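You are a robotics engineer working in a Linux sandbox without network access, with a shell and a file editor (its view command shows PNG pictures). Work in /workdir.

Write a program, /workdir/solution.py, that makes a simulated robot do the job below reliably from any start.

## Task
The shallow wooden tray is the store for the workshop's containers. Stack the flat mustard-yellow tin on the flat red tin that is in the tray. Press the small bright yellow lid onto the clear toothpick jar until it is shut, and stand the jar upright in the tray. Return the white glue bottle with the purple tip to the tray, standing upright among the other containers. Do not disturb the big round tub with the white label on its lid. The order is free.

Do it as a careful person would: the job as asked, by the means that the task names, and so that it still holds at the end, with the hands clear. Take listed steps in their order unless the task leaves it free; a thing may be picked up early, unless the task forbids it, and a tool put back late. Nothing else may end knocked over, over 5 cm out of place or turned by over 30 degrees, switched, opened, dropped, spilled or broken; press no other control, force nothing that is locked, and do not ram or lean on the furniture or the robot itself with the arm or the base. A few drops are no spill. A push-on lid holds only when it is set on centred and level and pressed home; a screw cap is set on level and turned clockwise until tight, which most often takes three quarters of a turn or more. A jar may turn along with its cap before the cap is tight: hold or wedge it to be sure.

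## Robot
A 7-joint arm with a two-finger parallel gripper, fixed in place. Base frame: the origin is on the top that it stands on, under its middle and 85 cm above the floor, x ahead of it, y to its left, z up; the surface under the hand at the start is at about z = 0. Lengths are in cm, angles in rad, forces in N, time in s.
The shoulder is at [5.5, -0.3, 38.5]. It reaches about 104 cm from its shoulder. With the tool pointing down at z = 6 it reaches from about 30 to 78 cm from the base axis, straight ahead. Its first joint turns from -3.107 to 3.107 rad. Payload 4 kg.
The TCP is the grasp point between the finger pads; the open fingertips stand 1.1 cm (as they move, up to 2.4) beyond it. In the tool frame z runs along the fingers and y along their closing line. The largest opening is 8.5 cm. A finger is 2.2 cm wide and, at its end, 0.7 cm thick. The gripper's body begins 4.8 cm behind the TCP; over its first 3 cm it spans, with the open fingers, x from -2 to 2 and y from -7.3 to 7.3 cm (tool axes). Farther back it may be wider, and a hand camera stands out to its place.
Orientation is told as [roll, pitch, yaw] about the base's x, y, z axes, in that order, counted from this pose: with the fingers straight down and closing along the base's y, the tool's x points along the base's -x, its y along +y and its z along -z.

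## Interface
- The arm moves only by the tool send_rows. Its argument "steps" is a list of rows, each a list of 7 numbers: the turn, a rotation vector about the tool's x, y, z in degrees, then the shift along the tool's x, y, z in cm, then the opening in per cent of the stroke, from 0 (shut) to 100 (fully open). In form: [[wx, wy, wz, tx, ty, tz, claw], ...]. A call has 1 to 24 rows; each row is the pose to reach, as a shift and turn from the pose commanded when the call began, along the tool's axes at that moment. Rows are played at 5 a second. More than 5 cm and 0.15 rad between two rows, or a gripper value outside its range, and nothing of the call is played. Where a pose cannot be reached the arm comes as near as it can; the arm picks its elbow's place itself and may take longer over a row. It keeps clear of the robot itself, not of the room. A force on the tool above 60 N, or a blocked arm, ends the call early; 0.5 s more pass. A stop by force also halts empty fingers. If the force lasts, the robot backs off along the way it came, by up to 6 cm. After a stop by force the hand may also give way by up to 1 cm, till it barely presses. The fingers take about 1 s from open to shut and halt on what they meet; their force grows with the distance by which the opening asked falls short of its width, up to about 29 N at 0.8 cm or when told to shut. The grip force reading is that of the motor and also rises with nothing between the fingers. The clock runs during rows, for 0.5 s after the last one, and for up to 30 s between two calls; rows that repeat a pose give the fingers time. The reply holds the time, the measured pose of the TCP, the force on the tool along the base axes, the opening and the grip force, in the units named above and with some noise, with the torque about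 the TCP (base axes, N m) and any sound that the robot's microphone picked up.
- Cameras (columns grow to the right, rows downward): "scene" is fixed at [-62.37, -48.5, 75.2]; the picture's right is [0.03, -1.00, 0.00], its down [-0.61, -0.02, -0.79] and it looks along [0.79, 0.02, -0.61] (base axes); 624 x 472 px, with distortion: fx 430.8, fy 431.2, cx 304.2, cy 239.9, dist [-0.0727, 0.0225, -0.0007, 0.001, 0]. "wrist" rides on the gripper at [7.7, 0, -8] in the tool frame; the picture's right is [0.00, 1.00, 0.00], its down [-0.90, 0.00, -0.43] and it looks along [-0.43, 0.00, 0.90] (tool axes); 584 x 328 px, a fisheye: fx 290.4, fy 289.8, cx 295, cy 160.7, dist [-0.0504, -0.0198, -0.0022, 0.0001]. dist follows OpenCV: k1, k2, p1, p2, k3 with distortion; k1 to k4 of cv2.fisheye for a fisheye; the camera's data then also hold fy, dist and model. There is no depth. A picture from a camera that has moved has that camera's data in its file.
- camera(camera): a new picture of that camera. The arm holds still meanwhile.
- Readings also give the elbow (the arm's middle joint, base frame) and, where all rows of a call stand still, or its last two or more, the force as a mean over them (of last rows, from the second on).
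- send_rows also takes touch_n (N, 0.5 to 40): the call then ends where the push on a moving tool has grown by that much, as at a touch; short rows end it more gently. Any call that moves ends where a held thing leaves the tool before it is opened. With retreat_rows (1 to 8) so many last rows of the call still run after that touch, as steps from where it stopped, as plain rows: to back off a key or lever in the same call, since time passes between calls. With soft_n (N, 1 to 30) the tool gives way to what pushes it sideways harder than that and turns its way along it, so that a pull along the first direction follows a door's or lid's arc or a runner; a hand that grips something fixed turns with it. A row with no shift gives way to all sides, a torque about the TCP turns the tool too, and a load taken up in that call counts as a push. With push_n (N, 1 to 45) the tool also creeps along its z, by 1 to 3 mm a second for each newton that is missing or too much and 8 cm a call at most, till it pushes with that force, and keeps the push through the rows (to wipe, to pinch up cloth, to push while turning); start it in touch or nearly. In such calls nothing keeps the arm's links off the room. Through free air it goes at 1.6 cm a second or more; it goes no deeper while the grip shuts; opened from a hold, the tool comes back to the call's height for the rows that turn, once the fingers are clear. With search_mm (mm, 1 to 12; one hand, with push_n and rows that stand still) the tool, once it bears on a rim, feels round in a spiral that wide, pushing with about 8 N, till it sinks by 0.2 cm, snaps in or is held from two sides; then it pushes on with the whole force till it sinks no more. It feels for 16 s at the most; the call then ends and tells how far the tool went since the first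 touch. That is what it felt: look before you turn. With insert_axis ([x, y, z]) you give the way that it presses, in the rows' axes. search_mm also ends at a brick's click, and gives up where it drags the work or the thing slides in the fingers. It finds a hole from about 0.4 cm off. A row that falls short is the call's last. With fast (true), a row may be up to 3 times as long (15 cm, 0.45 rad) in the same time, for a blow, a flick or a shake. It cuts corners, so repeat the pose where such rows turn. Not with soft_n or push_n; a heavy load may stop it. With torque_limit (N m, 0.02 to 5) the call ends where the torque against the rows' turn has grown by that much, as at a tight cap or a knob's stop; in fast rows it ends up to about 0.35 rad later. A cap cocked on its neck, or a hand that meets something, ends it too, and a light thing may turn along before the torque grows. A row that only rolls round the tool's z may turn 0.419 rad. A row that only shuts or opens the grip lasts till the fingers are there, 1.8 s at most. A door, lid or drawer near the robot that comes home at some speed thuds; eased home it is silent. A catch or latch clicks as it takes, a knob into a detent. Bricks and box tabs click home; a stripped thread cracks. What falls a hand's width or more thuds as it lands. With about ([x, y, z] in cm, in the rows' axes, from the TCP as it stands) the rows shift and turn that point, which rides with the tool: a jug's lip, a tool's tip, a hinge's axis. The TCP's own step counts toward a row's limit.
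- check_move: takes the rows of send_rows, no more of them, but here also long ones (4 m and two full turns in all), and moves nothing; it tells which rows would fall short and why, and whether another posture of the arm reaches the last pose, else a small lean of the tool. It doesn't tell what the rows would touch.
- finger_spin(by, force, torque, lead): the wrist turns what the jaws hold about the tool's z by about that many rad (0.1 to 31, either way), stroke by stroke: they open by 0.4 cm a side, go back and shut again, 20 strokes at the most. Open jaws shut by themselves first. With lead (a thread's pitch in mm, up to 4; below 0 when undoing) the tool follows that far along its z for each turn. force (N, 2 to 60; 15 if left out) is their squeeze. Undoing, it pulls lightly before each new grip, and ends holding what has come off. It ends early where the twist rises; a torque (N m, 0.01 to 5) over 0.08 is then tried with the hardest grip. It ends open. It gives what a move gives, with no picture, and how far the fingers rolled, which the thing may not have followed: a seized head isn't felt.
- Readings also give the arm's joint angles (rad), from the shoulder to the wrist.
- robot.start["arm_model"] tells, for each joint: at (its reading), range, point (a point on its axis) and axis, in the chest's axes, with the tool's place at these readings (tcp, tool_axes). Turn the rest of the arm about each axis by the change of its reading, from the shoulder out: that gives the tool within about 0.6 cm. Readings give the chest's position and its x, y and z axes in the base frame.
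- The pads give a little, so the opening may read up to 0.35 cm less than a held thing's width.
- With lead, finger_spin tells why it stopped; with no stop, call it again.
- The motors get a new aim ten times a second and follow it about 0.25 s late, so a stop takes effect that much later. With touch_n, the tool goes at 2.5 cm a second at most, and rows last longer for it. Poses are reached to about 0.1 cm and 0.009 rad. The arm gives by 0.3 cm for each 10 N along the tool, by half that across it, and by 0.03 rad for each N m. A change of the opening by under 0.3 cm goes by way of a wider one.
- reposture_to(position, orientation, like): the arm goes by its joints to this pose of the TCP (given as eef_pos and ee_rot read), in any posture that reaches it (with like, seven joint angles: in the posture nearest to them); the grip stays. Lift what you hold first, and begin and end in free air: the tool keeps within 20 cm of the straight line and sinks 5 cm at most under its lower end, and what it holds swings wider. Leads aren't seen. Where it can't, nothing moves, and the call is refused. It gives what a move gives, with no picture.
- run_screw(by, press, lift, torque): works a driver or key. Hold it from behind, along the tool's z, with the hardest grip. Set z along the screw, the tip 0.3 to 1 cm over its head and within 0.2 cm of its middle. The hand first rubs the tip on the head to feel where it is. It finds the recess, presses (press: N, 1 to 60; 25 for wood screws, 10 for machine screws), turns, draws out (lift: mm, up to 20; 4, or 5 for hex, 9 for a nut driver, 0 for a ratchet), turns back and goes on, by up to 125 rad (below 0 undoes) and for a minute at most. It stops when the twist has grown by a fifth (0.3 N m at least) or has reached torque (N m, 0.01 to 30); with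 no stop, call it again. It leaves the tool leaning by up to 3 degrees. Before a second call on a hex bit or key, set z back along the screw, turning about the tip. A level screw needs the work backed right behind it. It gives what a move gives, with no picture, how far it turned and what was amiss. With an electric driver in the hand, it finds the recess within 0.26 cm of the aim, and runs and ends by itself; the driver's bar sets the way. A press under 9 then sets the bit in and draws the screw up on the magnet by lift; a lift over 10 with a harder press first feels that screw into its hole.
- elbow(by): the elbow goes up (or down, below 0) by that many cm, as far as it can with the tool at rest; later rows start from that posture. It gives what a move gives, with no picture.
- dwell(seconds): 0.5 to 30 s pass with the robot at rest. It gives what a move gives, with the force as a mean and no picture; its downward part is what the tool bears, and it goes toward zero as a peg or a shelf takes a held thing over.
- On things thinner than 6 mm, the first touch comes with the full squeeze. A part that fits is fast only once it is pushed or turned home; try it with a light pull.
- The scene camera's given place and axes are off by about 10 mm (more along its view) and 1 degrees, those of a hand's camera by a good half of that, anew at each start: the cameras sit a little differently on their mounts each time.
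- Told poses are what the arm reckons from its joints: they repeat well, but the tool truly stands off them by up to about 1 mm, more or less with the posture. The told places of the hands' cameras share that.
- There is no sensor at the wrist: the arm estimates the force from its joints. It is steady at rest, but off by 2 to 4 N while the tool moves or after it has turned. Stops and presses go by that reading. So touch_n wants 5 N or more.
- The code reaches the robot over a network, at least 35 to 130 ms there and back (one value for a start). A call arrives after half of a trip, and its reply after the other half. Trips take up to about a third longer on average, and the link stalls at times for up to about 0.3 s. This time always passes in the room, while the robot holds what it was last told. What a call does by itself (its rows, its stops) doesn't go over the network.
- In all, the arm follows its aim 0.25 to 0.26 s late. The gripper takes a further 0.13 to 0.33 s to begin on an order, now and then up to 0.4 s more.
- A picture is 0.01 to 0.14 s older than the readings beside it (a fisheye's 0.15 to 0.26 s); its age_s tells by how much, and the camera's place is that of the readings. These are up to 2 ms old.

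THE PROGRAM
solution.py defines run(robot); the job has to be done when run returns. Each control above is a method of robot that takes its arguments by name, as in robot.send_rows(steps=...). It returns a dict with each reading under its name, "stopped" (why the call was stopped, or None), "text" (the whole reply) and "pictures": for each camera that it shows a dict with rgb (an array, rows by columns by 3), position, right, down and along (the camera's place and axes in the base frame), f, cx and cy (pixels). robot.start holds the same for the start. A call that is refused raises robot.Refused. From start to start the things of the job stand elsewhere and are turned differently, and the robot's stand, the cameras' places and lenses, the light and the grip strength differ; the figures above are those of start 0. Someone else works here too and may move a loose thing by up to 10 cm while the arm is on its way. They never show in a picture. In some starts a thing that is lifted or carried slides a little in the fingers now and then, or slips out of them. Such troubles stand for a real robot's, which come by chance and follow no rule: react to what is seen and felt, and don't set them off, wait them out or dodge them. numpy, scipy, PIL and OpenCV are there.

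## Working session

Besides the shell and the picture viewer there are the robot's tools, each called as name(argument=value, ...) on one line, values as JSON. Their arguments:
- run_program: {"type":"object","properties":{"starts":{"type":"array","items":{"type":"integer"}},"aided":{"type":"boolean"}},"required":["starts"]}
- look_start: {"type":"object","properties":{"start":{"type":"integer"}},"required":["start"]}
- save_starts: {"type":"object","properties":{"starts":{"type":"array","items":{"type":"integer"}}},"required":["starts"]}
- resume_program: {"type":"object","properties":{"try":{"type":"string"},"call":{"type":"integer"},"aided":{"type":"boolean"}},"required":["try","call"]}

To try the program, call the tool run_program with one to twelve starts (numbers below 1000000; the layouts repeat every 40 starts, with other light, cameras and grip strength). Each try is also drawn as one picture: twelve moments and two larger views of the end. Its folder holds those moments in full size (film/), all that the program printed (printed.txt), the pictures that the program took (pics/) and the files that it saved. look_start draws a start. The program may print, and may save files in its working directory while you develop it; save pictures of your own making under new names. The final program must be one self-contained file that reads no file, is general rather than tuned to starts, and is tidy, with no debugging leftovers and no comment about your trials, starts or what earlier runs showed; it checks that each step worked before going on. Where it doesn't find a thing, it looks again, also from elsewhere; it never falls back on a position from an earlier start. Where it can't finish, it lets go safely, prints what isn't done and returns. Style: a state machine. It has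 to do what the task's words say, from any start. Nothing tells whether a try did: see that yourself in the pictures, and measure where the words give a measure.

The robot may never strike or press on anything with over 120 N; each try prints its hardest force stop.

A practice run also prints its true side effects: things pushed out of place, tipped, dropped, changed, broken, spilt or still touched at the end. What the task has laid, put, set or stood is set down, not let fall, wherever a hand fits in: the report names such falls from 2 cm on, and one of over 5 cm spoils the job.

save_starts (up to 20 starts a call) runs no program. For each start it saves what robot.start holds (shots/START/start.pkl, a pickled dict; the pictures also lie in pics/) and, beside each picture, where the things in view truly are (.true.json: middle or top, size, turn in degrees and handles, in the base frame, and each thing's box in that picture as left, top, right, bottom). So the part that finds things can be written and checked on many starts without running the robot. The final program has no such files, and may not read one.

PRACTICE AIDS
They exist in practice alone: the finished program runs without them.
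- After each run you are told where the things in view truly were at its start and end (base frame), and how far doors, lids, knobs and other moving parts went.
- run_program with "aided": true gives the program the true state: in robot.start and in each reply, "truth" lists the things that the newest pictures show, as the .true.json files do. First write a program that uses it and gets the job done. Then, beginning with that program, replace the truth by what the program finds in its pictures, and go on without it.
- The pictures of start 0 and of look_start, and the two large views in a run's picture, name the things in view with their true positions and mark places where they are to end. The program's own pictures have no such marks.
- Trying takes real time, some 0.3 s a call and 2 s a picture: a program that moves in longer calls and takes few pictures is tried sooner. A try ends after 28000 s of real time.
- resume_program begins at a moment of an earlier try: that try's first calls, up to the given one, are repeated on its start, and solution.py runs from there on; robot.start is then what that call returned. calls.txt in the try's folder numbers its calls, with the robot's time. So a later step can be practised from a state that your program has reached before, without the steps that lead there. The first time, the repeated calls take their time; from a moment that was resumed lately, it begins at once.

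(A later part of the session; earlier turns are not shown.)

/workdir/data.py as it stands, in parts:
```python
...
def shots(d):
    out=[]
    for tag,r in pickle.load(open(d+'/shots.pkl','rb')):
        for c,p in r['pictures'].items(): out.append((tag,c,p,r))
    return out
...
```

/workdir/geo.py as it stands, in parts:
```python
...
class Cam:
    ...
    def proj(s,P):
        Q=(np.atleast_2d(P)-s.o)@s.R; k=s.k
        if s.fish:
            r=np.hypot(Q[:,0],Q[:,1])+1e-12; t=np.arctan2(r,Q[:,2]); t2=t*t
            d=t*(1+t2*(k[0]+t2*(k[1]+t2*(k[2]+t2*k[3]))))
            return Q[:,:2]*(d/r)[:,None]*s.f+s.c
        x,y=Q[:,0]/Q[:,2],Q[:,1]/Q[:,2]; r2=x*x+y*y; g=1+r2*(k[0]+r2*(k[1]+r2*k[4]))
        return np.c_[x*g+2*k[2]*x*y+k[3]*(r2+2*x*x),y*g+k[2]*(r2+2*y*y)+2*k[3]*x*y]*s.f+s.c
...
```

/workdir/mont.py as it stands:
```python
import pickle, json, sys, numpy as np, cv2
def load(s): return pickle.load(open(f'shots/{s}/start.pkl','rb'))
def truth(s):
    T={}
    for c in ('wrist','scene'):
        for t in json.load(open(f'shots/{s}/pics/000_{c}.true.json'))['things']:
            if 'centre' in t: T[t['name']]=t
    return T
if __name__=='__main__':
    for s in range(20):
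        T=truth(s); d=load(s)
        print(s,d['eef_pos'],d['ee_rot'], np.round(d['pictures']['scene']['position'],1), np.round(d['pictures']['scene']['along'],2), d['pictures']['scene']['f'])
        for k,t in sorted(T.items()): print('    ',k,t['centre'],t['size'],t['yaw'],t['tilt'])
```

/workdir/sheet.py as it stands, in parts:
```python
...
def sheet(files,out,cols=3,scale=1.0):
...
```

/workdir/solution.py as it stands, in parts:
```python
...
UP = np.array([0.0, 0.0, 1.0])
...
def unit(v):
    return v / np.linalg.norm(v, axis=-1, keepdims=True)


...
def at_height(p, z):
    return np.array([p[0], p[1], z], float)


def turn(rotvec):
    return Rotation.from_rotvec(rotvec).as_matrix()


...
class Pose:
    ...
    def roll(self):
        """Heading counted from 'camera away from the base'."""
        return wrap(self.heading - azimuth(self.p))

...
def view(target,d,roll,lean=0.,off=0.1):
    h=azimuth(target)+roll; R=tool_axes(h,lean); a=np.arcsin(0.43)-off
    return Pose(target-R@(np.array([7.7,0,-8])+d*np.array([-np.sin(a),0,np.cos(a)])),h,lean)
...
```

View /workdir/v/sheet.png

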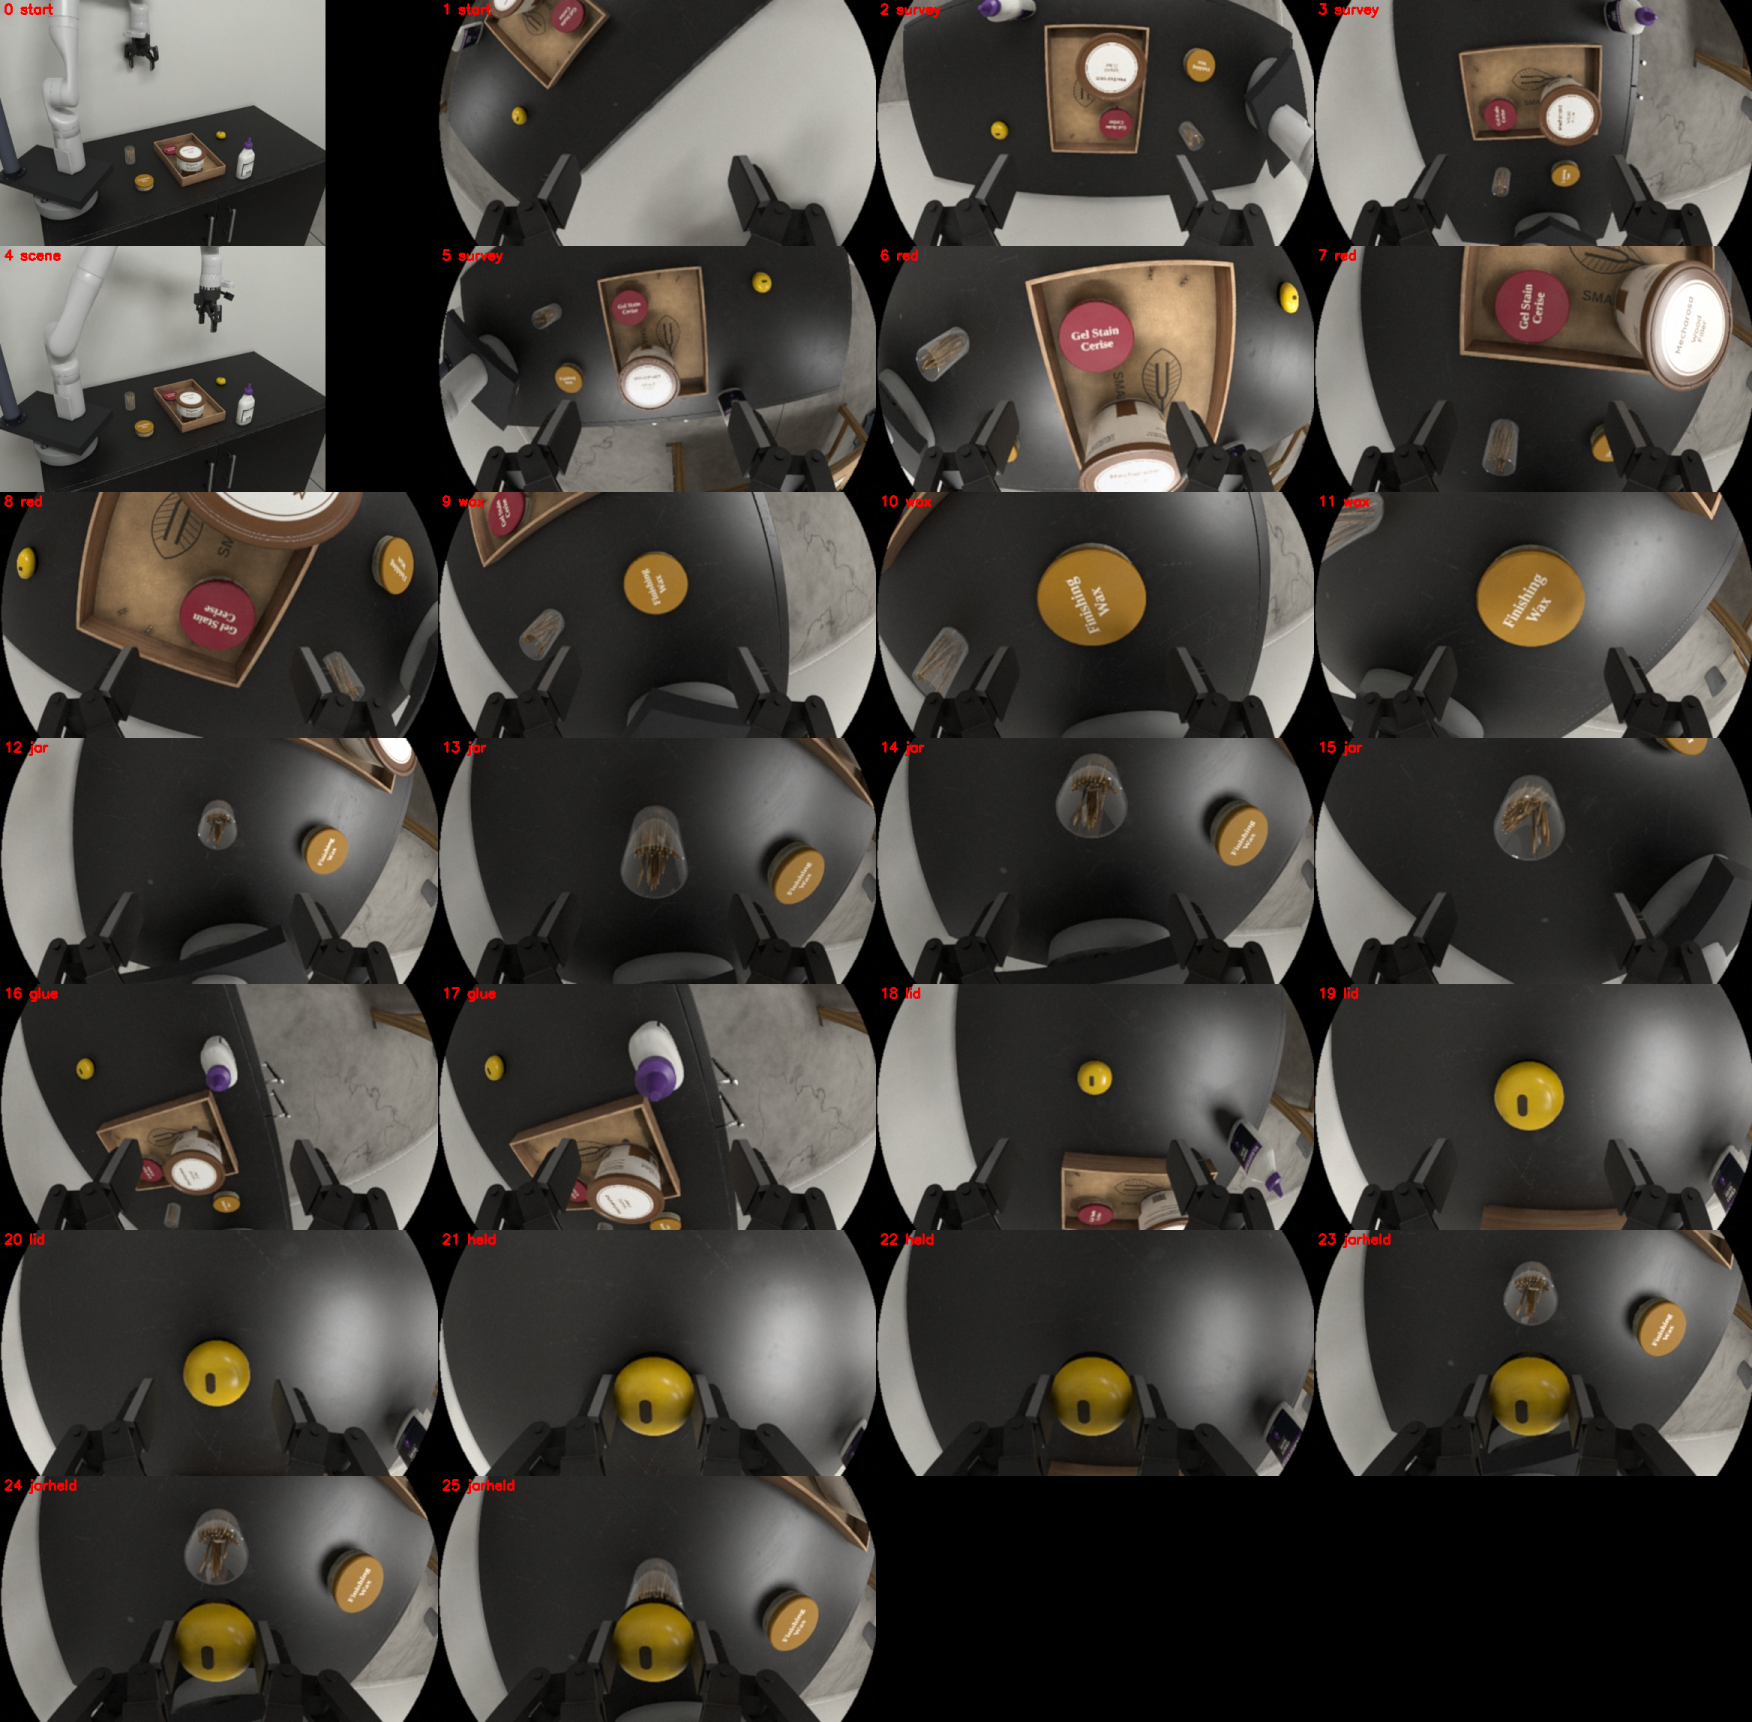

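```bash
cd /workdir && cat > m4.py <<'E'
import numpy as np, cv2
from mont import *; from geo import *; from data import *
S=shots(RUNS[0])
for t in S[2][3]['truth']: print({k:v for k,v in t.items()})
def hsv(c):
    h=cv2.cvtColor(np.float32(c)[None,None]/255,cv2.COLOR_RGB2HSV)[0,0]; return h
rows={}
for s in range(40):
    d=load(s); T=truth(s)
    for c in ('scene','wrist'):
        cam=Cam(d['pictures'][c]); im=cam.rgb
        tj={t['name']:t for t in json.load(open(f'shots/{s}/pics/000_{c}.true.json'))['things']}
        H=cv2.cvtColor(np.float32(im)/255,cv2.COLOR_RGB2HSV)
        grey=(H[...,1]<0.25)&(H[...,2]>0.3)&(H[...,2]<0.95)
        w=np.median(im[grey]/im[grey].mean(1,keepdims=True),0)
        rows.setdefault(('wb',c),[]).append(w)
        H2=cv2.cvtColor(np.float32(im/w)/255,cv2.COLOR_RGB2HSV)
        for n in ('wax tin lid','stain tin lid','toothpick jar lid'):
            if n not in tj: continue
            b=[k for k in tj[n] if 'box' in k][0]; l,t,r,bo=[int(x) for x in tj[n][b]]
            for nm,HH in (('raw',H),('wb',H2)):
                P=HH[max(t,0):bo+1,max(l,0):r+1].reshape(-1,3)
                if len(P)<50: continue
                ch=P[:,1]*P[:,2]; P=P[ch>=np.percentile(ch,70)]
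                P=P.copy(); P[:,0]=(P[:,0]+60)%360-60
                rows.setdefault((n,c,nm),[]).append(np.median(P,0))
for k,v in sorted(rows.items()):
    v=np.array(v); print(k,len(v),*[np.round(np.percentile(v[:,i],[0,10,50,90,100]),2) for i in range(3)])
E
python m4.py
```

```text
{'name': 'wax tin', 'centre': [16.3, -23.3, 1.2], 'size': [6.8, 6.8, 2.4], 'yaw': -45.0, 'tilt': 0, 'foot_top_z': [0.0, 2.4]}
{'name': 'stain tin', 'centre': [38.5, -25.8, 1.6], 'size': [6.8, 6.8, 2.4], 'yaw': -45.0, 'tilt': 0, 'foot_top_z': [0.4, 2.8]}
{'name': 'toothpick jar', 'centre': [27.6, -12.0, 3.5], 'size': [4.0, 4.0, 7.0], 'yaw': -45.0, 'tilt': 0, 'foot_top_z': [0.0, 7.0]}
{'name': 'glue bottle', 'centre': [35.5, -57.3, 8.8], 'size': [6.6, 4.2, 17.5], 'yaw': 143.0, 'tilt': 0, 'foot_top_z': [0.0, 17.5]}
{'name': 'wood filler tub', 'centre': [30.4, -36.8, 4.8], 'size': [11.0, 11.0, 8.9], 'yaw': -45.0, 'tilt': 0, 'foot_top_z': [0.4, 9.3]}
{'name': 'lid', 'centre': [30.4, -36.8, 9.2], 'size': [11.8, 11.8, 1.0], 'yaw': -45.0, 'tilt': 0, 'foot_top_z': [8.7, 9.7]}
{'name': 'parts tray', 'centre': [36.8, -33.9, 2.0], 'size': [19.0, 27.0, 4.0], 'yaw': -45.0, 'tilt': 0, 'foot_top_z': [0.0, 4.0]}
{'name': 'stain tin lid', 'centre': [38.5, -25.8, 2.5], 'size': [7.2, 7.2, 0.9], 'yaw': -45.0, 'tilt': 0, 'foot_top_z': [2.1, 3.0]}
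{'name': 'wax tin lid', 'centre': [16.3, -23.3, 2.2], 'size': [7.2, 7.2, 0.9], 'yaw': -45.0, 'tilt': 0, 'foot_top_z': [1.7, 2.6]}
{'name': 'toothpick', 'centre': [27.5, -13.3, 3.5], 'size': [0.2, 0.2, 6.3], 'yaw': -45.0, 'tilt': 12, 'foot_top_z': [0.4, 6.6]}
{'name': 'toothpick', 'centre': [26.9, -13.1, 3.5], 'size': [0.2, 0.2, 6.3], 'yaw': -168.0, 'tilt': 14, 'foot_top_z': [0.4, 6.6]}
{'name': 'toothpick jar lid', 'centre': [60.1, -43.1, 1.4], 'size': [4.4, 4.3, 2.7], 'yaw': -45.0, 'tilt': 0, 'foot_top_z': [0.0, 2.7]}
('stain tin lid', 'scene', 'raw') 32 [-10.59  -8.93  -7.2   -5.55  -4.68] [0.59 0.61 0.63 0.65 0.66] [0.31 0.39 0.44 0.47 0.49]
('stain tin lid', 'scene', 'wb') 32 [-9.74 -9.55 -9.14 -8.26 -7.83] [0.59 0.61 0.63 0.64 0.65] [0.31 0.39 0.43 0.46 0.47]
('stain tin lid', 'wrist', 'raw') 31 [-10.54  -8.68  -6.46  -2.96  84.  ] [0.04 0.54 0.6  0.63 0.64] [0.43 0.44 0.48 0.56 0.62]
('stain tin lid', 'wrist', 'wb') 31 [-10.22  -9.72  -9.11  -5.47  48.98] [0.02 0.52 0.59 0.62 0.63] [0.42 0.43 0.47 0.53 0.58]
('toothpick jar lid', 'scene', 'raw') 12 [45.41 45.83 47.82 49.02 49.7 ] [0.82 0.85 0.86 0.87 0.88] [0.65 0.67 0.72 0.78 0.79]
('toothpick jar lid', 'scene', 'wb') 12 [47.38 47.49 47.71 47.83 47.98] [0.82 0.83 0.86 0.87 0.87] [0.65 0.67 0.71 0.75 0.76]
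('toothpick jar lid', 'wrist', 'raw') 12 [45.   45.91 47.19 48.43 48.7 ] [0.8  0.81 0.85 0.87 0.87] [0.65 0.67 0.75 0.85 0.95]
('toothpick jar lid', 'wrist', 'wb') 12 [46.72 47.46 47.81 48.15 48.96] [0.78 0.81 0.85 0.86 0.86] [0.65 0.66 0.73 0.81 0.91]
('wax tin lid', 'scene', 'raw') 31 [34.63 36.05 37.86 39.63 40.41] [0.71 0.72 0.75 0.78 0.79] [0.45 0.53 0.58 0.62 0.67]
('wax tin lid', 'scene', 'wb') 31 [36.8  37.18 37.56 37.8  37.93] [0.69 0.71 0.75 0.76 0.77] [0.45 0.51 0.57 0.61 0.65]
('wax tin lid', 'wrist', 'raw') 31 [25.53 36.46 37.8  43.64 90.  ] [0.03 0.07 0.73 0.76 0.77] [0.43 0.54 0.65 0.76 0.82]
('wax tin lid', 'wrist', 'wb') 31 [ 26.52  36.19  38.82 114.12 198.51] [0.01 0.05 0.72 0.74 0.74] [0.14 0.42 0.62 0.72 0.8 ]
('wb', 'scene') 40 [0.96 0.99 1.02 1.05 1.08] [1.   1.   1.01 1.02 1.03] [0.92 0.95 0.97 1.   1.03]
('wb', 'wrist') 40 [0.99 1.   1.03 1.06 1.07] [1.   1.   1.01 1.01 1.02] [0.92 0.94 0.96 0.99 1.01]
```

```bash
cd /workdir && cat > m5.py <<'E'
import numpy as np, cv2
from geo import *; from data import *
ims=[]
def crop(cam,c,r,n=300):
    uv=cam.proj(c)[0]; s=r*290/np.linalg.norm(np.array(c)-cam.o)
    M=np.array([[2*s/n,0,uv[0]-s],[0,2*s/n,uv[1]-s]])
    im=cv2.warpAffine(cam.rgb[:,:,::-1],M,(n,n),flags=cv2.INTER_CUBIC|cv2.WARP_INVERSE_MAP)
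    return im
rows=[]
for run in RUNS[1:5]:
    S=shots(run); row=[]
    J=[s for s in S if s[0]=='jar']; H=[s for s in S if s[0]=='jarheld']; V=[s for s in S if s[0]=='survey']; G=[s for s in S if s[0]=='glue']
    T={t['name']:t for s in S[::-1] for t in s[3].get('truth',[]) if 'centre' in t}
    for s in [V[0],J[1],J[2]]+H[1:2]:
        row.append(np.clip(crop(Cam(s[2]),T['toothpick jar']['centre'],4.5)*1.6,0,255).astype(np.uint8))
    if H:
        s=H[1]; t=[t for t in s[3]['truth'] if t['name']=='toothpick jar lid'][0]
        row.append(np.clip(crop(Cam(s[2]),t['centre'],3.2)*1.6,0,255).astype(np.uint8))
    if G: row.append(crop(Cam(G[1][2]),T['glue bottle']['centre'][:2]+[12],7))
    while len(row)<6: row.append(row[0]*0)
    rows.append(np.hstack(row))
cv2.imwrite('v/sheet.png',np.vstack(rows))
E
python m5.py
```

```text
(no output)
```

View /workdir/v/sheet.png

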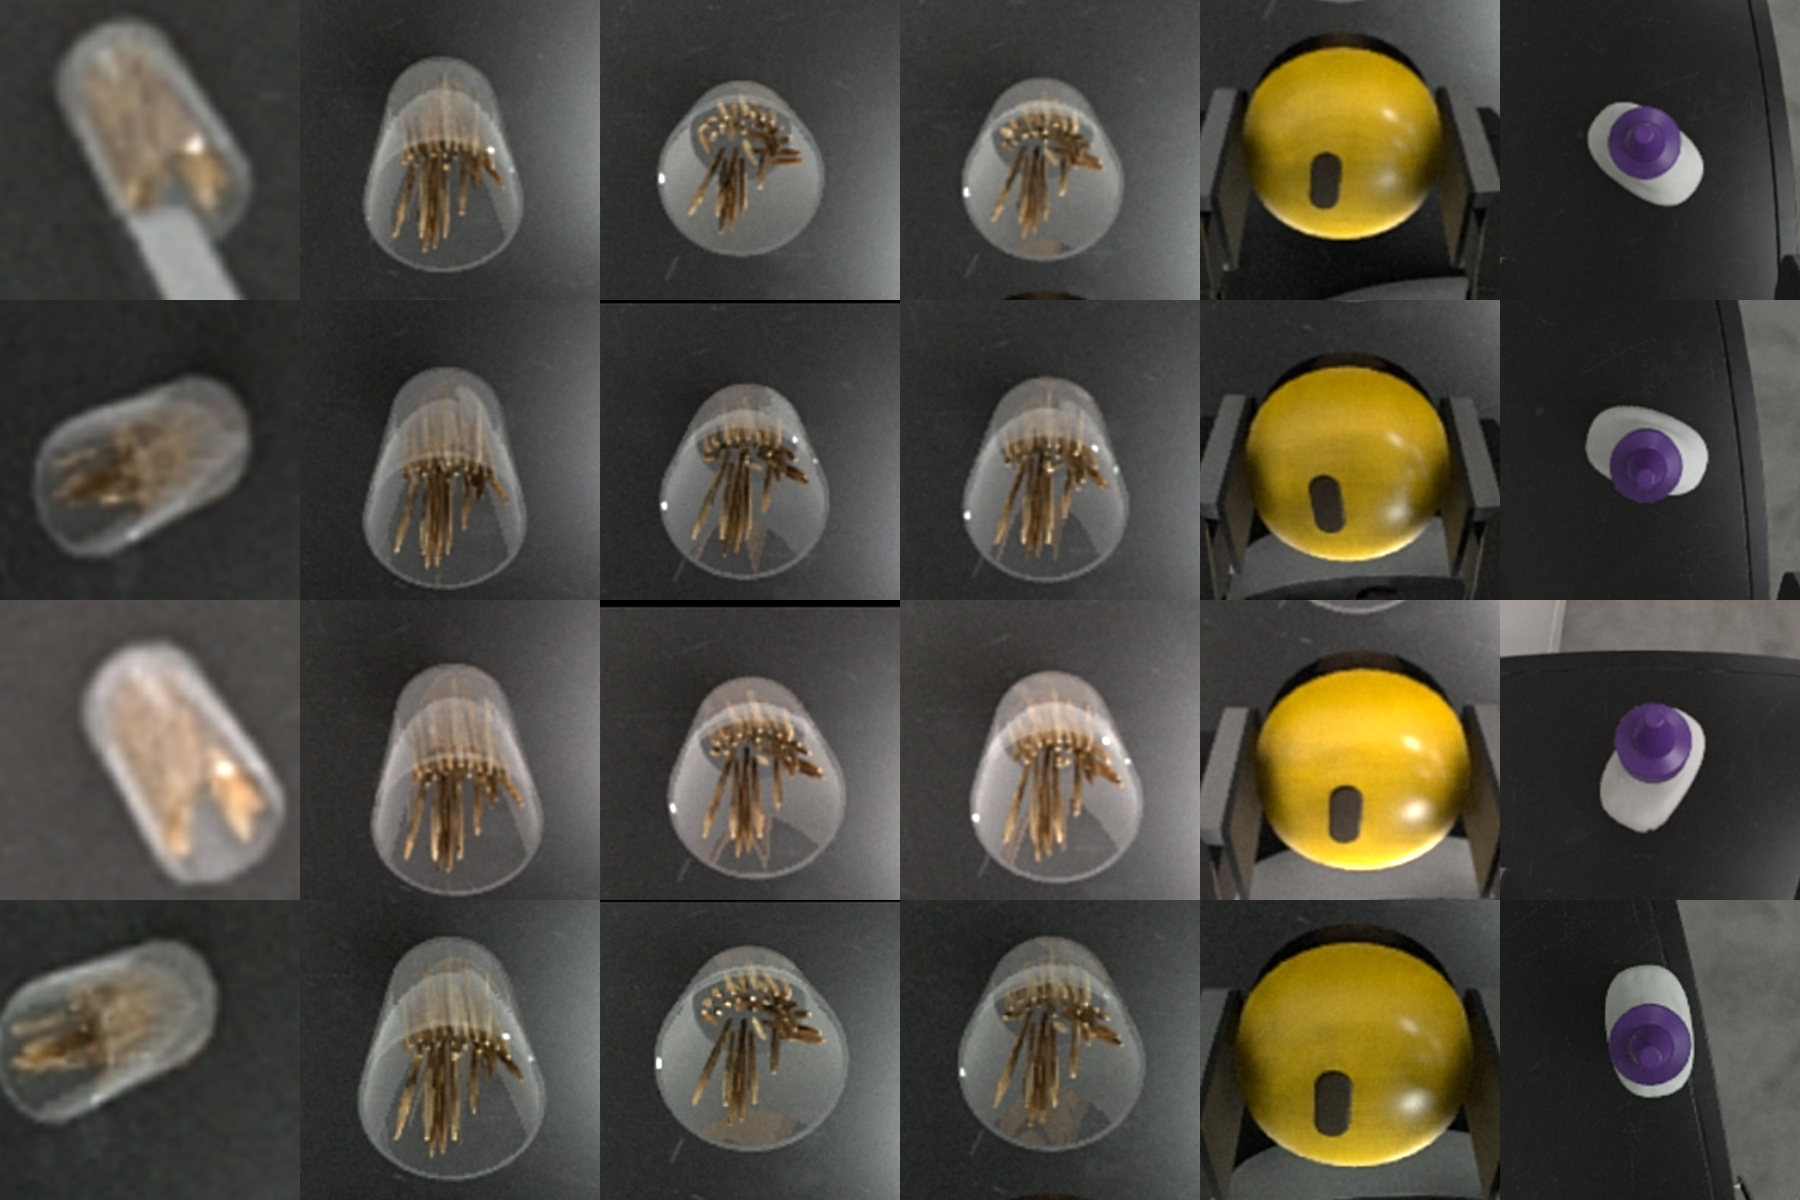

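```bash
cd /workdir && cat > src/p2_things.py <<'E'


# ---------------------------------------------------------------------------
# The things and their shapes
# ---------------------------------------------------------------------------

@dataclass(frozen=True)
class Colour:
    """How a colour is told from the rest of a white-balanced picture."""
    hue: tuple
    saturation: tuple
    darkest: float
    contrast: tuple  # RGB weights that fall off at the colour's edge


RED = Colour((-22, 2), (0.42, 1), 0.12, (1, -1, 0))
MUSTARD = Colour((33.5, 42), (0.6, 1), 0.2, (0, 1, -1))
YELLOW = Colour((43, 58), (0.6, 1), 0.2, (0, 1, -1))
PURPLE = Colour((250, 295), (0.35, 1), 0.08, (0, -1, 1))
WOOD = Colour((12, 42), (0.25, 0.72), 0.12, (1, 0, -1))
TOOTHPICKS = Colour((15, 48), (0.16, 0.7), 0.12, (0.33, 0.33, 0.33))
WHITE = Colour((-60, 300), (0, 0.2), 0.45, (0, 0, 1))


@dataclass(frozen=True, eq=False)
class Part:
    """A convex piece, as points in its thing's frame (origin under the foot's middle)."""
    points: np.ndarray
    colour: Colour = None


def lathe(*profile):
    """Rings through (radius, height) pairs."""
    angle = np.linspace(0, 2 * np.pi, 60, endpoint=False)
    return np.vstack([np.c_[r * np.cos(angle), r * np.sin(angle), z + 0 * angle] for r, z in profile])


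def block(length, width, height):
    return np.array([[x * length / 2, y * width / 2, z * height] for x in (-1, 1) for y in (-1, 1) for z in (0, 1)])


def flask(*profile):
    """Rounded rectangles through (half length, half width, height) triples."""
    angle = np.linspace(0, 2 * np.pi, 60, endpoint=False)
    x, y = (np.sign(v) * np.abs(v) ** 0.72 for v in (np.cos(angle), np.sin(angle)))
    return np.vstack([np.c_[a * x, b * y, z + 0 * angle] for a, b, z in profile])


def dome(radius, foot, height):
    return lathe(*[(radius * np.cos(a), foot + height * np.sin(a)) for a in np.linspace(0, 1.5, 13)])


@dataclass(frozen=True, eq=False)
class Kind:
    """parts[0] is the part that the thing is found by; outline is (radius, top) from the foot up."""
    name: str
    parts: tuple
    outline: tuple

    @property
    def radius(self):
        return max(r for r, _ in self.outline)

    @property
    def height(self):
        return self.outline[-1][1]


TRAY_LENGTH, TRAY_WIDTH, TRAY_HEIGHT, TRAY_WALL, TRAY_FLOOR = 27.0, 19.0, 4.0, 0.8, 0.4
LID_SEAT = 6.2  # height of the shut lid's lower edge over the jar's foot

TRAY = Kind("tray", (Part(block(TRAY_LENGTH, TRAY_WIDTH, TRAY_HEIGHT), WOOD),), ((16.5, TRAY_HEIGHT),))
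TUB = Kind("tub", (Part(lathe((4.7, 9.3)), WHITE), Part(lathe((5.5, 0), (5.9, 8.3), (5.9, 9.3)))), ((5.9, 9.3),))
RED_TIN = Kind("red tin", (Part(lathe((3.6, 1.7), (3.6, 2.6)), RED),), ((3.6, 2.6),))
TIN = Kind("mustard tin", (Part(lathe((3.6, 1.7), (3.6, 2.6)), MUSTARD),), ((3.6, 2.6),))
LID = Kind("lid", (Part(dome(2.2, 0.8, 1.9), YELLOW),), ((2.2, 1.8), (1.5, 2.7)))
JAR = Kind("jar", (Part(lathe((2.0, 0), (2.0, 7.0)), TOOTHPICKS),), ((2.0, 7.0),))
BOTTLE = Kind("bottle", (Part(lathe((1.45, 12.8), (1.45, 14.4), (0.9, 14.8)), PURPLE),
                         Part(lathe((0.7, 14.8), (0.35, 17.5)), PURPLE),
                         Part(flask((3.3, 2.1, 0.3), (3.3, 2.1, 10.0), (1.3, 1.3, 12.6)), WHITE)),
              ((3.3, 11.5), (1.5, 14.8), (0.7, 17.5)))


@dataclass(frozen=True, eq=False)
class Thing:
    kind: Kind
    foot: np.ndarray
    axes: np.ndarray = field(default_factory=lambda: np.eye(3))

    @property
    def axis(self):
        return self.axes[:, 2]

    @property
    def tilt(self):
        return np.arccos(np.clip(self.axis[2], -1, 1))

    @property
    def middle(self):
        return self.along(self.kind.height / 2)

    def along(self, height):
        return self.foot + height * self.axis

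    def to_base(self, local):
        return self.foot + np.asarray(local) @ self.axes.T

    def to_local(self, points):
        return (points - self.foot) @ self.axes

    def nudged(self, change):
        """Shifted by change[:3] and turned about its middle by change[3:]."""
        axes = turn(change[3:]) @ self.axes
        return Thing(self.kind, self.middle + change[:3] - axes[:, 2] * self.kind.height / 2, axes)
E
cat > src/p3_vision.py <<'E'


# ---------------------------------------------------------------------------
# Vision: find colour patches, then fit the known shapes to their edges
# ---------------------------------------------------------------------------

class View:
    """A picture and its camera. mount (turn, shift) corrects the camera's told place."""

    def __init__(self, picture, mount):
        rgb = cv2.GaussianBlur(picture["rgb"].astype(np.float32) / 255, (0, 0), 0.7)
        top, low = rgb.max(2), rgb.min(2)
        grey = rgb[(top - low < 0.2 * top) & (top > 0.12) & (top < 0.95)]
        cast = np.median(grey / grey.mean(1, keepdims=True), axis=0) if len(grey) else np.ones(3)
        self.rgb = (rgb / cast).astype(np.float32)
        self.hsv = cv2.cvtColor(self.rgb, cv2.COLOR_RGB2HSV)
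        self.mount = mount
        self.told_origin = np.array(picture["position"], float)
        self.told_axes = Rotation.from_matrix(np.array([picture[k] for k in ("right", "down", "along")]).T).as_matrix()
        self.focal = np.array([picture["f"], picture.get("fy", picture["f"])])
        self.centre = np.array([picture["cx"], picture["cy"]])
        self.dist = np.array(picture["dist"], float)
        self.fisheye = picture["model"] == "fisheye"
        self.blocked = np.zeros(rgb.shape[:2], np.uint8)

    @property
    def origin(self):
        return self.told_origin + self.told_axes @ self.mount[3:]

    @property
    def axes(self):
        return self.told_axes @ turn(self.mount[:3])

    def project(self, points):
        q, k = (np.atleast_2d(points) - self.origin) @ self.axes, self.dist
        if self.fisheye:
            r = np.hypot(q[:, 0], q[:, 1]) + 1e-9
            angle = np.minimum(np.arctan2(r, q[:, 2]), 1.4)
            xy = q[:, :2] * (angle * np.polyval([*k[::-1], 1], angle ** 2) / r)[:, None]
        else:
            x, y = np.clip(q[:, :2] / np.maximum(q[:, 2:], 1e-3), -1.5, 1.5).T
            r2 = x * x + y * y
            gain = np.polyval([k[4], k[1], k[0], 1], r2)
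            xy = np.c_[x * gain + 2 * k[2] * x * y + k[3] * (r2 + 2 * x * x),
                       y * gain + 2 * k[3] * x * y + k[2] * (r2 + 2 * y * y)]
        return xy * self.focal + self.centre

    def rays(self, pixels):
        xy = ((np.atleast_2d(pixels) - self.centre) / self.focal)[:, None]
        undistort = cv2.fisheye.undistortPoints if self.fisheye else cv2.undistortPoints
        return unit(np.c_[undistort(xy, np.eye(3), self.dist)[:, 0], np.ones(len(xy))]) @ self.axes.T

    def on_plane(self, pixels, z):
        rays = self.rays(pixels)
        return self.origin + rays * ((z - self.origin[2]) / np.minimum(rays[:, 2:], -0.02))

    def shows(self, pixels, border=3):
        """Which pixels lie in the picture and are not behind the hand."""
        rows, columns = self.blocked.shape
        x, y = np.round(pixels).astype(int).T
        inside = (x >= border) & (x < columns - border) & (y >= border) & (y < rows - border)
        if self.fisheye:
            inside &= np.linalg.norm((pixels - self.centre) / self.focal, axis=1) < 0.95
        return inside & (self.blocked[y.clip(0, rows - 1), x.clip(0, columns - 1)] == 0)

    def mask(self, colour):
        hue, saturation, value = (self.hsv[..., 0] + 60) % 360 - 60, self.hsv[..., 1], self.hsv[..., 2]
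        return ((hue >= colour.hue[0]) & (hue <= colour.hue[1]) & (value >= colour.darkest)
                & (saturation >= colour.saturation[0]) & (saturation <= colour.saturation[1]))

    def outline(self, points, count=60):
        """Evenly spread places on a convex shape's outline, as weights on its points."""
        rays = points - self.origin
        ahead = unit(rays.mean(0))
        across = np.linalg.svd(ahead[None])[2][1]
        flat = rays @ np.c_[across, np.cross(ahead, across)] / np.maximum(rays @ ahead, 0.1)[:, None]
        hull = cv2.convexHull(np.float32(1000 * flat), returnPoints=False)[:, 0]
        hull = np.append(hull, hull[0])
        run = np.append(0, np.cumsum(np.linalg.norm(np.diff(flat[hull], axis=0), axis=1)))
        place = np.interp((np.arange(count) + 0.5) / count * run[-1], run, np.arange(len(hull)))
        side, share = place.astype(int), place % 1
        weights = np.zeros((count, len(points)))
        weights[np.arange(count), hull[side]] = 1 - share
        weights[np.arange(count), hull[side + 1]] += share
        return weights

    def silhouette(self, points):
        return self.project(self.outline(points) @ points)

    def filled(self, *shapes):
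        area = np.zeros_like(self.blocked)
        for points in shapes:
            cv2.fillPoly(area, [np.int32(np.round(self.silhouette(points)))], 1)
        return area

    def sample(self, image, pixels):
        return cv2.remap(image, np.float32(pixels), None, cv2.INTER_LINEAR, borderMode=cv2.BORDER_REPLICATE)


@dataclass
class Edges:
    """Edge points found in a view for some places (in the thing's frame) on its outline."""
    view: View
    places: np.ndarray
    pixels: np.ndarray
    normals: np.ndarray
    expected: int

    def misses(self, thing):
        return np.sum((self.view.project(thing.to_base(self.places)) - self.pixels) * self.normals, axis=1)


def find_edges(view, thing, part, reach):
    """Look across a part's expected outline, up to reach cm each way, for its colour's edge."""
    points = thing.to_base(part.points)
    weights = view.outline(points)
    pixels = view.project(weights @ points)
    tangents = unit(np.roll(pixels, -1, 0) - np.roll(pixels, 1, 0) + 1e-9)
    normals = tangents[:, ::-1] * [1, -1]
    normals *= np.sign(np.sum(normals * (pixels - pixels.mean(0))))
    span = max(2.5, reach * view.focal[0] / np.linalg.norm(points.mean(0) - view.origin))
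    offsets = np.arange(-span - 1, span + 1.1, 0.5)
    lines = pixels[:, None] + offsets[:, None] * normals[:, None]
    profile = np.mean([view.sample(view.rgb, lines + t * tangents[:, None]) for t in (-1, 0, 1)], axis=0)
    profile = profile @ np.float32(part.colour.contrast)
    fall = profile[:, :-4] - profile[:, 4:]
    best = np.argmax(fall * np.exp(-0.5 * (offsets[2:-2] / span) ** 2), axis=1).clip(1, fall.shape[1] - 2)
    before, peak, after = (fall[np.arange(len(fall)), best + i] for i in (-1, 0, 1))
    offset = offsets[best + 2] + 0.25 * np.clip((before - after) / np.minimum(before - 2 * peak + after, -1e-6), -2, 2)
    found = pixels + offset[:, None] * normals
    visible = view.shows(pixels) & view.shows(found)
    others = [thing.to_base(other.points) for other in thing.kind.parts
              if other is not part and other.colour is part.colour or other.points[:, 2].min() > part.points[:, 2].min()]
    if others:
        visible &= view.sample(view.filled(*others), (pixels + 2 * normals)[None])[0] == 0
    good = visible & (peak > max(0.012, 0.25 * np.percentile(peak, 75)))
    return Edges(view, (weights @ part.points)[good], found[good], normals[good], int(visible.sum()))


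STANDING = np.eye(6)[:2]
TURNING = np.eye(6)[[0, 1, 5]]
FLOATING = np.eye(6)[:3]


def fit(things, freedoms, views, reaches=(0.8, 0.3, 0.15), mount=None):
    """Move each thing along its freedoms till its outline meets the views' edges.

    With mount, that camera correction is fitted too. Returns the things, and
    for each the share of its visible outline that has an edge right on it.
    """
    bounds = np.cumsum([0] + [len(free) for free in freedoms])
    for reach in reaches:
        edges = [[find_edges(view, thing, part, reach) for view in views for part in thing.kind.parts
                  if part.colour and view.shows(view.project(thing.to_base(part.points.mean(0))), -30)[0]]
                 for thing in things]

        def moved(x):
            return [thing.nudged(x[a:b] @ free) for thing, free, a, b in zip(things, freedoms, bounds, bounds[1:])]

        def misses(x):
            terms = [0.05 * x[:bounds[-1]]]
            if mount is not None:
                mount[:] = x[bounds[-1]:]
                terms.append(mount * [30, 30, 30, 1, 1, 1])
            return np.concatenate(terms + [e.misses(thing) for thing, group in zip(moved(x), edges) for e in group])

        start = np.append(np.zeros(bounds[-1]), [] if mount is None else mount)
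        best = least_squares(misses, start, loss="cauchy", f_scale=0.4 + reach, max_nfev=15).x
        misses(best)
        things = moved(best)
    support = [sum(np.sum(np.abs(e.misses(thing)) < 1.2) for e in group) / max(sum(e.expected for e in group), 30)
               for thing, group in zip(things, edges)]
    return things, support
E
cat > build.py <<'E'
import glob,sys
def build(out,extra=(),upto=99):
    parts=[f for f in sorted(glob.glob('/workdir/src/p[0-9]_*.py')) if int(f.split('/p')[-1][0])<=upto]
    open(out,'w').write(''.join(open(f).read() for f in parts+list(extra)))
if __name__=='__main__':
    build('/workdir/lib.py'); build('/workdir/solution.py',sys.argv[1:])
E
python -c "import build; build.build('lib.py')"
cat > t1.py <<'E'
from lib import *; from data import *
import time
np.set_printoptions(precision=2,suppress=True,linewidth=200)
NAMES={'parts tray':TRAY,'wood filler tub':TUB,'stain tin':RED_TIN,'wax tin':TIN,'toothpick jar':JAR,'toothpick jar lid':LID,'glue bottle':BOTTLE}
def true_things(S):
    T={}
    for s in S:
        for t in s[3].get('truth',[]):
            if t['name'] in NAMES and NAMES[t['name']] not in T:
                k=NAMES[t['name']]; T[k]=Thing(k,at_height(t['centre'],t['foot_top_z'][0]),turn(UP*np.radians(t['yaw']+(90 if k is TRAY else 0))))
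    return T
if __name__=='__main__':
  for run in RUNS:
    S=shots(run); T=true_things(S); mount=np.zeros(6)
    V={}
    for tag,c,p,r in S:
        if c=='wrist': V.setdefault(tag,[]).append(View(p,mount))
    t0=time.time()
    ks=[TRAY,RED_TIN,TIN]
    th,sup=fit([T[k] for k in ks],[TURNING,STANDING,STANDING],V['survey']+V['red']+V['wax'][1:2],(1.2,0.6,0.3,0.15),mount)
    print(run[9:],np.degrees(mount[:3]),mount[3:],np.array(sup),*[t.foot[:2]-T[t.kind].foot[:2] for t in th],round(time.time()-t0,1))
    for k,tag in ((TIN,'wax'),(JAR,'jar'),(JAR,'jarheld'),(LID,'lid'),(BOTTLE,'glue'),(TUB,'survey')):
        o=[]
        for v in V.get(tag,[]):
            (t,),(s,)=fit([T[k]],[FLOATING],[v]); (u,),_=fit([T[k]],[STANDING],[v]); o.append(f'{(u.foot-T[k].foot)[:2]} z{t.foot[2]-T[k].foot[2]:.2f} {s:.2f}')
        print('   ',k.name,*o,sep=' | ')
E
python t1.py
```

```text
Traceback (most recent call last):
  File "/workdir/t1.py", line 14, in <module>
    S=shots(run); T=true_things(S); mount=np.zeros(6)
                    ~~~~~~~~~~~^^^
  File "/workdir/t1.py", line 10, in true_things
    k=NAMES[t['name']]; T[k]=Thing(k,at_height(t['centre'],t['foot_top_z'][0]),turn(UP*np.radians(t['yaw']+(90 if k is TRAY else 0))))
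                                               ~^^^^^^^^^^
KeyError: 'centre'
```

```bash
cd /workdir && sed -i "s/if t\['name'\] in NAMES and/if 'centre' in t and t['name'] in NAMES and/" t1.py && python t1.py
```

```text
start13 [-0.63  0.1  -0.02] [0.25 0.21 0.  ] [0.64 0.53 0.53] [0.2  0.08] [0.25 0.1 ] [ 0.02 -0.01] 0.4
    | mustard tin | [0.1  0.05] z-0.49 1.00 | [ 0.14 -0.05] z-0.31 0.92 | [0.   0.11] z-0.35 0.88
    | jar | [0.09 0.07] z-0.21 1.00 | [0.1  0.08] z0.00 0.95 | [0.13 0.09] z-0.02 0.98 | [0.15 0.  ] z-0.08 0.97
    | jar | [0.2  0.07] z-0.07 0.98 | [0.15 0.07] z0.03 0.97 | [0.19 0.08] z0.68 0.40
    | lid | [0.07 0.13] z0.33 1.00 | [0.25 0.03] z0.79 0.97 | [0.12 0.05] z0.75 0.95
    | bottle | [0.13 0.09] z0.15 0.78 | [0.08 0.11] z0.51 0.72
    | tub | [0.01 0.5 ] z-3.79 1.00 | [0.01 0.12] z-3.77 1.00 | [-0.09 -0.22] z-0.68 0.73
start18 [-0.87  0.12  0.85] [-0.02 -0.29 -0.42] [0.71 0.55 0.58] [0.15 0.16] [0.18 0.1 ] [0.09 0.23] 0.5
    | mustard tin | [0.17 0.18] z-0.55 1.00 | [0.14 0.19] z-0.32 0.85 | [0.15 0.1 ] z-0.33 0.87
    | jar | [0.15 0.15] z-0.31 1.00 | [0.22 0.05] z-0.03 0.95 | [ 0.25 -0.02] z-0.05 1.00 | [ 0.1  -0.03] z-0.11 0.97
    | jar | [0.22 0.07] z-0.11 1.00 | [0.16 0.06] z-0.16 0.98 | [0.23 0.13] z-0.13 0.58
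    | lid | [0.19 0.19] z0.32 1.00 | [ 0.24 -0.  ] z0.78 0.98 | [0.22 0.1 ] z0.79 0.93
    | bottle | [ 0.33 -0.1 ] z-0.02 0.96 | [ 0.23 -0.14] z0.55 0.71
    | tub | [ 0.36 -0.35] z-3.76 1.00 | [-0.1   0.25] z-3.62 1.00 | [-0.21  0.21] z-0.73 0.73
start20 [ 0.25  0.06 -0.17] [ 0.17 -0.4  -0.26] [0.64 0.57 0.59] [0.06 0.08] [ 0.09 -0.06] [-0.15  0.  ] 0.5
    | mustard tin | [-0.06 -0.05] z-0.40 1.00 | [ 0.04 -0.06] z-0.11 0.88 | [ 0.01 -0.1 ] z-0.15 0.97
    | jar | [ 0.06 -0.18] z0.11 1.00 | [ 0.05 -0.05] z0.12 0.93 | [ 0.1  -0.07] z0.07 0.98 | [ 0.08 -0.07] z0.16 0.97
    | jar | [ 0.07 -0.07] z0.15 0.97 | [ 0.07 -0.08] z0.17 0.95 | [ 0.04 -0.07] z0.08 0.62
    | lid | [-0.11  0.01] z0.46 1.00 | [-0.04 -0.06] z0.83 0.97 | [-0.05 -0.  ] z0.98 0.85
    | bottle | [ 0.18 -0.28] z-0.02 1.00 | [ 0.04 -0.1 ] z0.33 0.75
    | tub | [-0.21 -0.26] z-0.73 0.73 | [-0.42  0.05] z-3.49 1.00 | [0.26 0.31] z-3.56 1.00
start27 [ 0.19 -0.27  0.96] [-0.32 -0.14  0.21] [0.54 0.79 0.62] [0.07 0.47] [0.03 0.24] [-0.3   0.32] 0.5
    | mustard tin | [-0.02  0.19] z-0.16 1.00 | [-0.06  0.28] z0.02 0.93 | [-0.13  0.21] z0.03 0.93
    | jar | [-0.06  0.28] z0.26 1.00 | [-0.27  0.41] z0.43 0.92 | [-0.11  0.32] z0.36 1.00 | [0.04 0.36] z0.42 0.97
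    | jar | [-0.04  0.25] z0.34 0.97 | [-0.15  0.33] z0.38 0.97 | [0.06 0.26] z-0.21 0.57
    | lid | [-0.08  0.28] z0.82 1.00 | [-0.6   0.57] z0.97 0.90 | [-0.19  0.33] z1.16 0.83
    | bottle | [0.32 0.01] z0.38 0.89 | [0.15 0.09] z0.72 0.74
    | tub | [0.19 0.41] z-3.35 1.00 | [-0.43  0.38] z-3.40 1.00 | [-0.38 -0.17] z-0.56 0.73
start33 [-0.42  0.5   0.24] [-0.    0.17  1.3 ] [0.66 0.76 0.49] [0.06 0.05] [ 0.01 -0.13] [-0.22 -0.1 ] 0.5
    | mustard tin | [ 0.09 -0.18] z-0.25 1.00 | [-0.   -0.13] z0.03 0.87 | [-0.  -0.1] z-0.04 0.78
    | jar | [ 0.05 -0.07] z0.11 1.00 | [-0.09 -0.04] z0.33 0.88 | [-0.02 -0.08] z0.28 1.00 | [0.   0.04] z0.30 1.00
    | jar | [ 0.12 -0.13] z0.27 0.97 | [ 0.06 -0.16] z0.29 0.98 | [ 0.08 -0.09] z0.15 0.53
    | lid | [-0.01 -0.11] z0.63 1.00 | [-0.   -0.15] z0.97 0.95 | [-0.12 -0.06] z0.99 0.80
    | bottle | [ 0.2  -0.11] z-0.21 1.00 | [-0.03 -0.19] z0.49 0.67
    | tub | [-0.29 -0.29] z-0.58 0.70 | [-0.5  -0.21] z-3.41 1.00 | [0.03 0.26] z-3.36 1.00
start38 [-0.18  0.18  0.06] [ 0.08 -0.13  0.65] [0.55 0.7  0.52] [0.08 0.07] [-0.07 -0.08] [-0.19  0.11] 0.4
    | mustard tin | [-0.14  0.01] z-0.25 1.00 | [-0.14 -0.01] z-0.04 0.83 | [-0.11 -0.01] z-0.06 0.87
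    | jar | [-0.14  0.01] z0.12 1.00 | [-0.15  0.13] z0.23 0.92 | [-0.08  0.  ] z0.26 1.00 | [-0.02  0.02] z0.26 0.97
    | jar | [-0.14 -0.08] z0.24 1.00 | [-0.14  0.04] z0.30 0.98 | [-0.06 -0.01] z0.17 0.62
    | lid | [-0.17  0.1 ] z0.72 1.00 | [-0.1   0.03] z0.99 0.88 | [-0.09  0.08] z0.93 0.78
    | bottle | [-0.21 -0.4 ] z0.54 0.69 | [-0.18 -0.31] z0.81 0.61
    | tub | [0.23 0.07] z-3.31 1.00 | [-0.41  0.25] z-3.24 1.00 | [-0.5  -0.04] z-0.57 0.72
start4 [0.19 0.44 0.72] [-0.25  0.4  -0.24] [0.72 0.53 0.6 ] [0.12 0.11] [0.19 0.18] [0.04 0.14] 0.6
    | mustard tin | [0.03 0.12] z-0.64 1.00 | [0.14 0.14] z-0.36 0.80 | [0.03 0.12] z-0.38 0.82
    | jar | [0.1  0.13] z-0.28 1.00 | [0.15 0.19] z-0.00 0.93 | [0.13 0.1 ] z-0.09 1.00 | [0.15 0.03] z-0.09 0.98
    | jar | [0.16 0.05] z-0.14 0.98 | [0.17 0.07] z-0.15 0.98 | [0.16 0.12] z-0.69 0.62
    | lid | [-0.01  0.15] z0.35 1.00 | [0.14 0.09] z0.77 1.00 | [0.13 0.17] z0.66 0.93
    | bottle | [ 0.31 -0.1 ] z-0.31 0.87 | [ 0.27 -0.13] z0.54 0.73
    | tub | [0.25 0.34] z-3.83 1.00 | [-0.35 -0.15] z-3.74 1.00 | [-0.21 -0.15] z-0.97 0.73
start9 [-0.15  0.   -0.04] [ 0.27 -0.07 -0.52] [0.82 0.51 0.55] [-0.  0.] [ 0.18 -0.04] [0.17 0.05] 0.6
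    | mustard tin | [0.12 0.09] z-0.62 1.00 | [0.2 0. ] z-0.47 0.88 | [0.02 0.11] z-0.49 0.88
    | jar | [ 0.1  -0.06] z-0.29 1.00 | [ 0.07 -0.01] z-0.12 0.98 | [ 0.12 -0.1 ] z-0.25 0.95 | [ 0.07 -0.13] z-0.16 0.93
    | jar
    | lid | [0.01 0.09] z0.27 1.00
    | bottle | [-0.08 -0.15] z-0.72 1.00 | [ 0.08 -0.16] z0.35 0.75
    | tub | [0.46 0.1 ] z-3.90 1.00 | [0.17 0.43] z-3.78 1.00 | [-0.18  0.1 ] z-0.93 0.73
```

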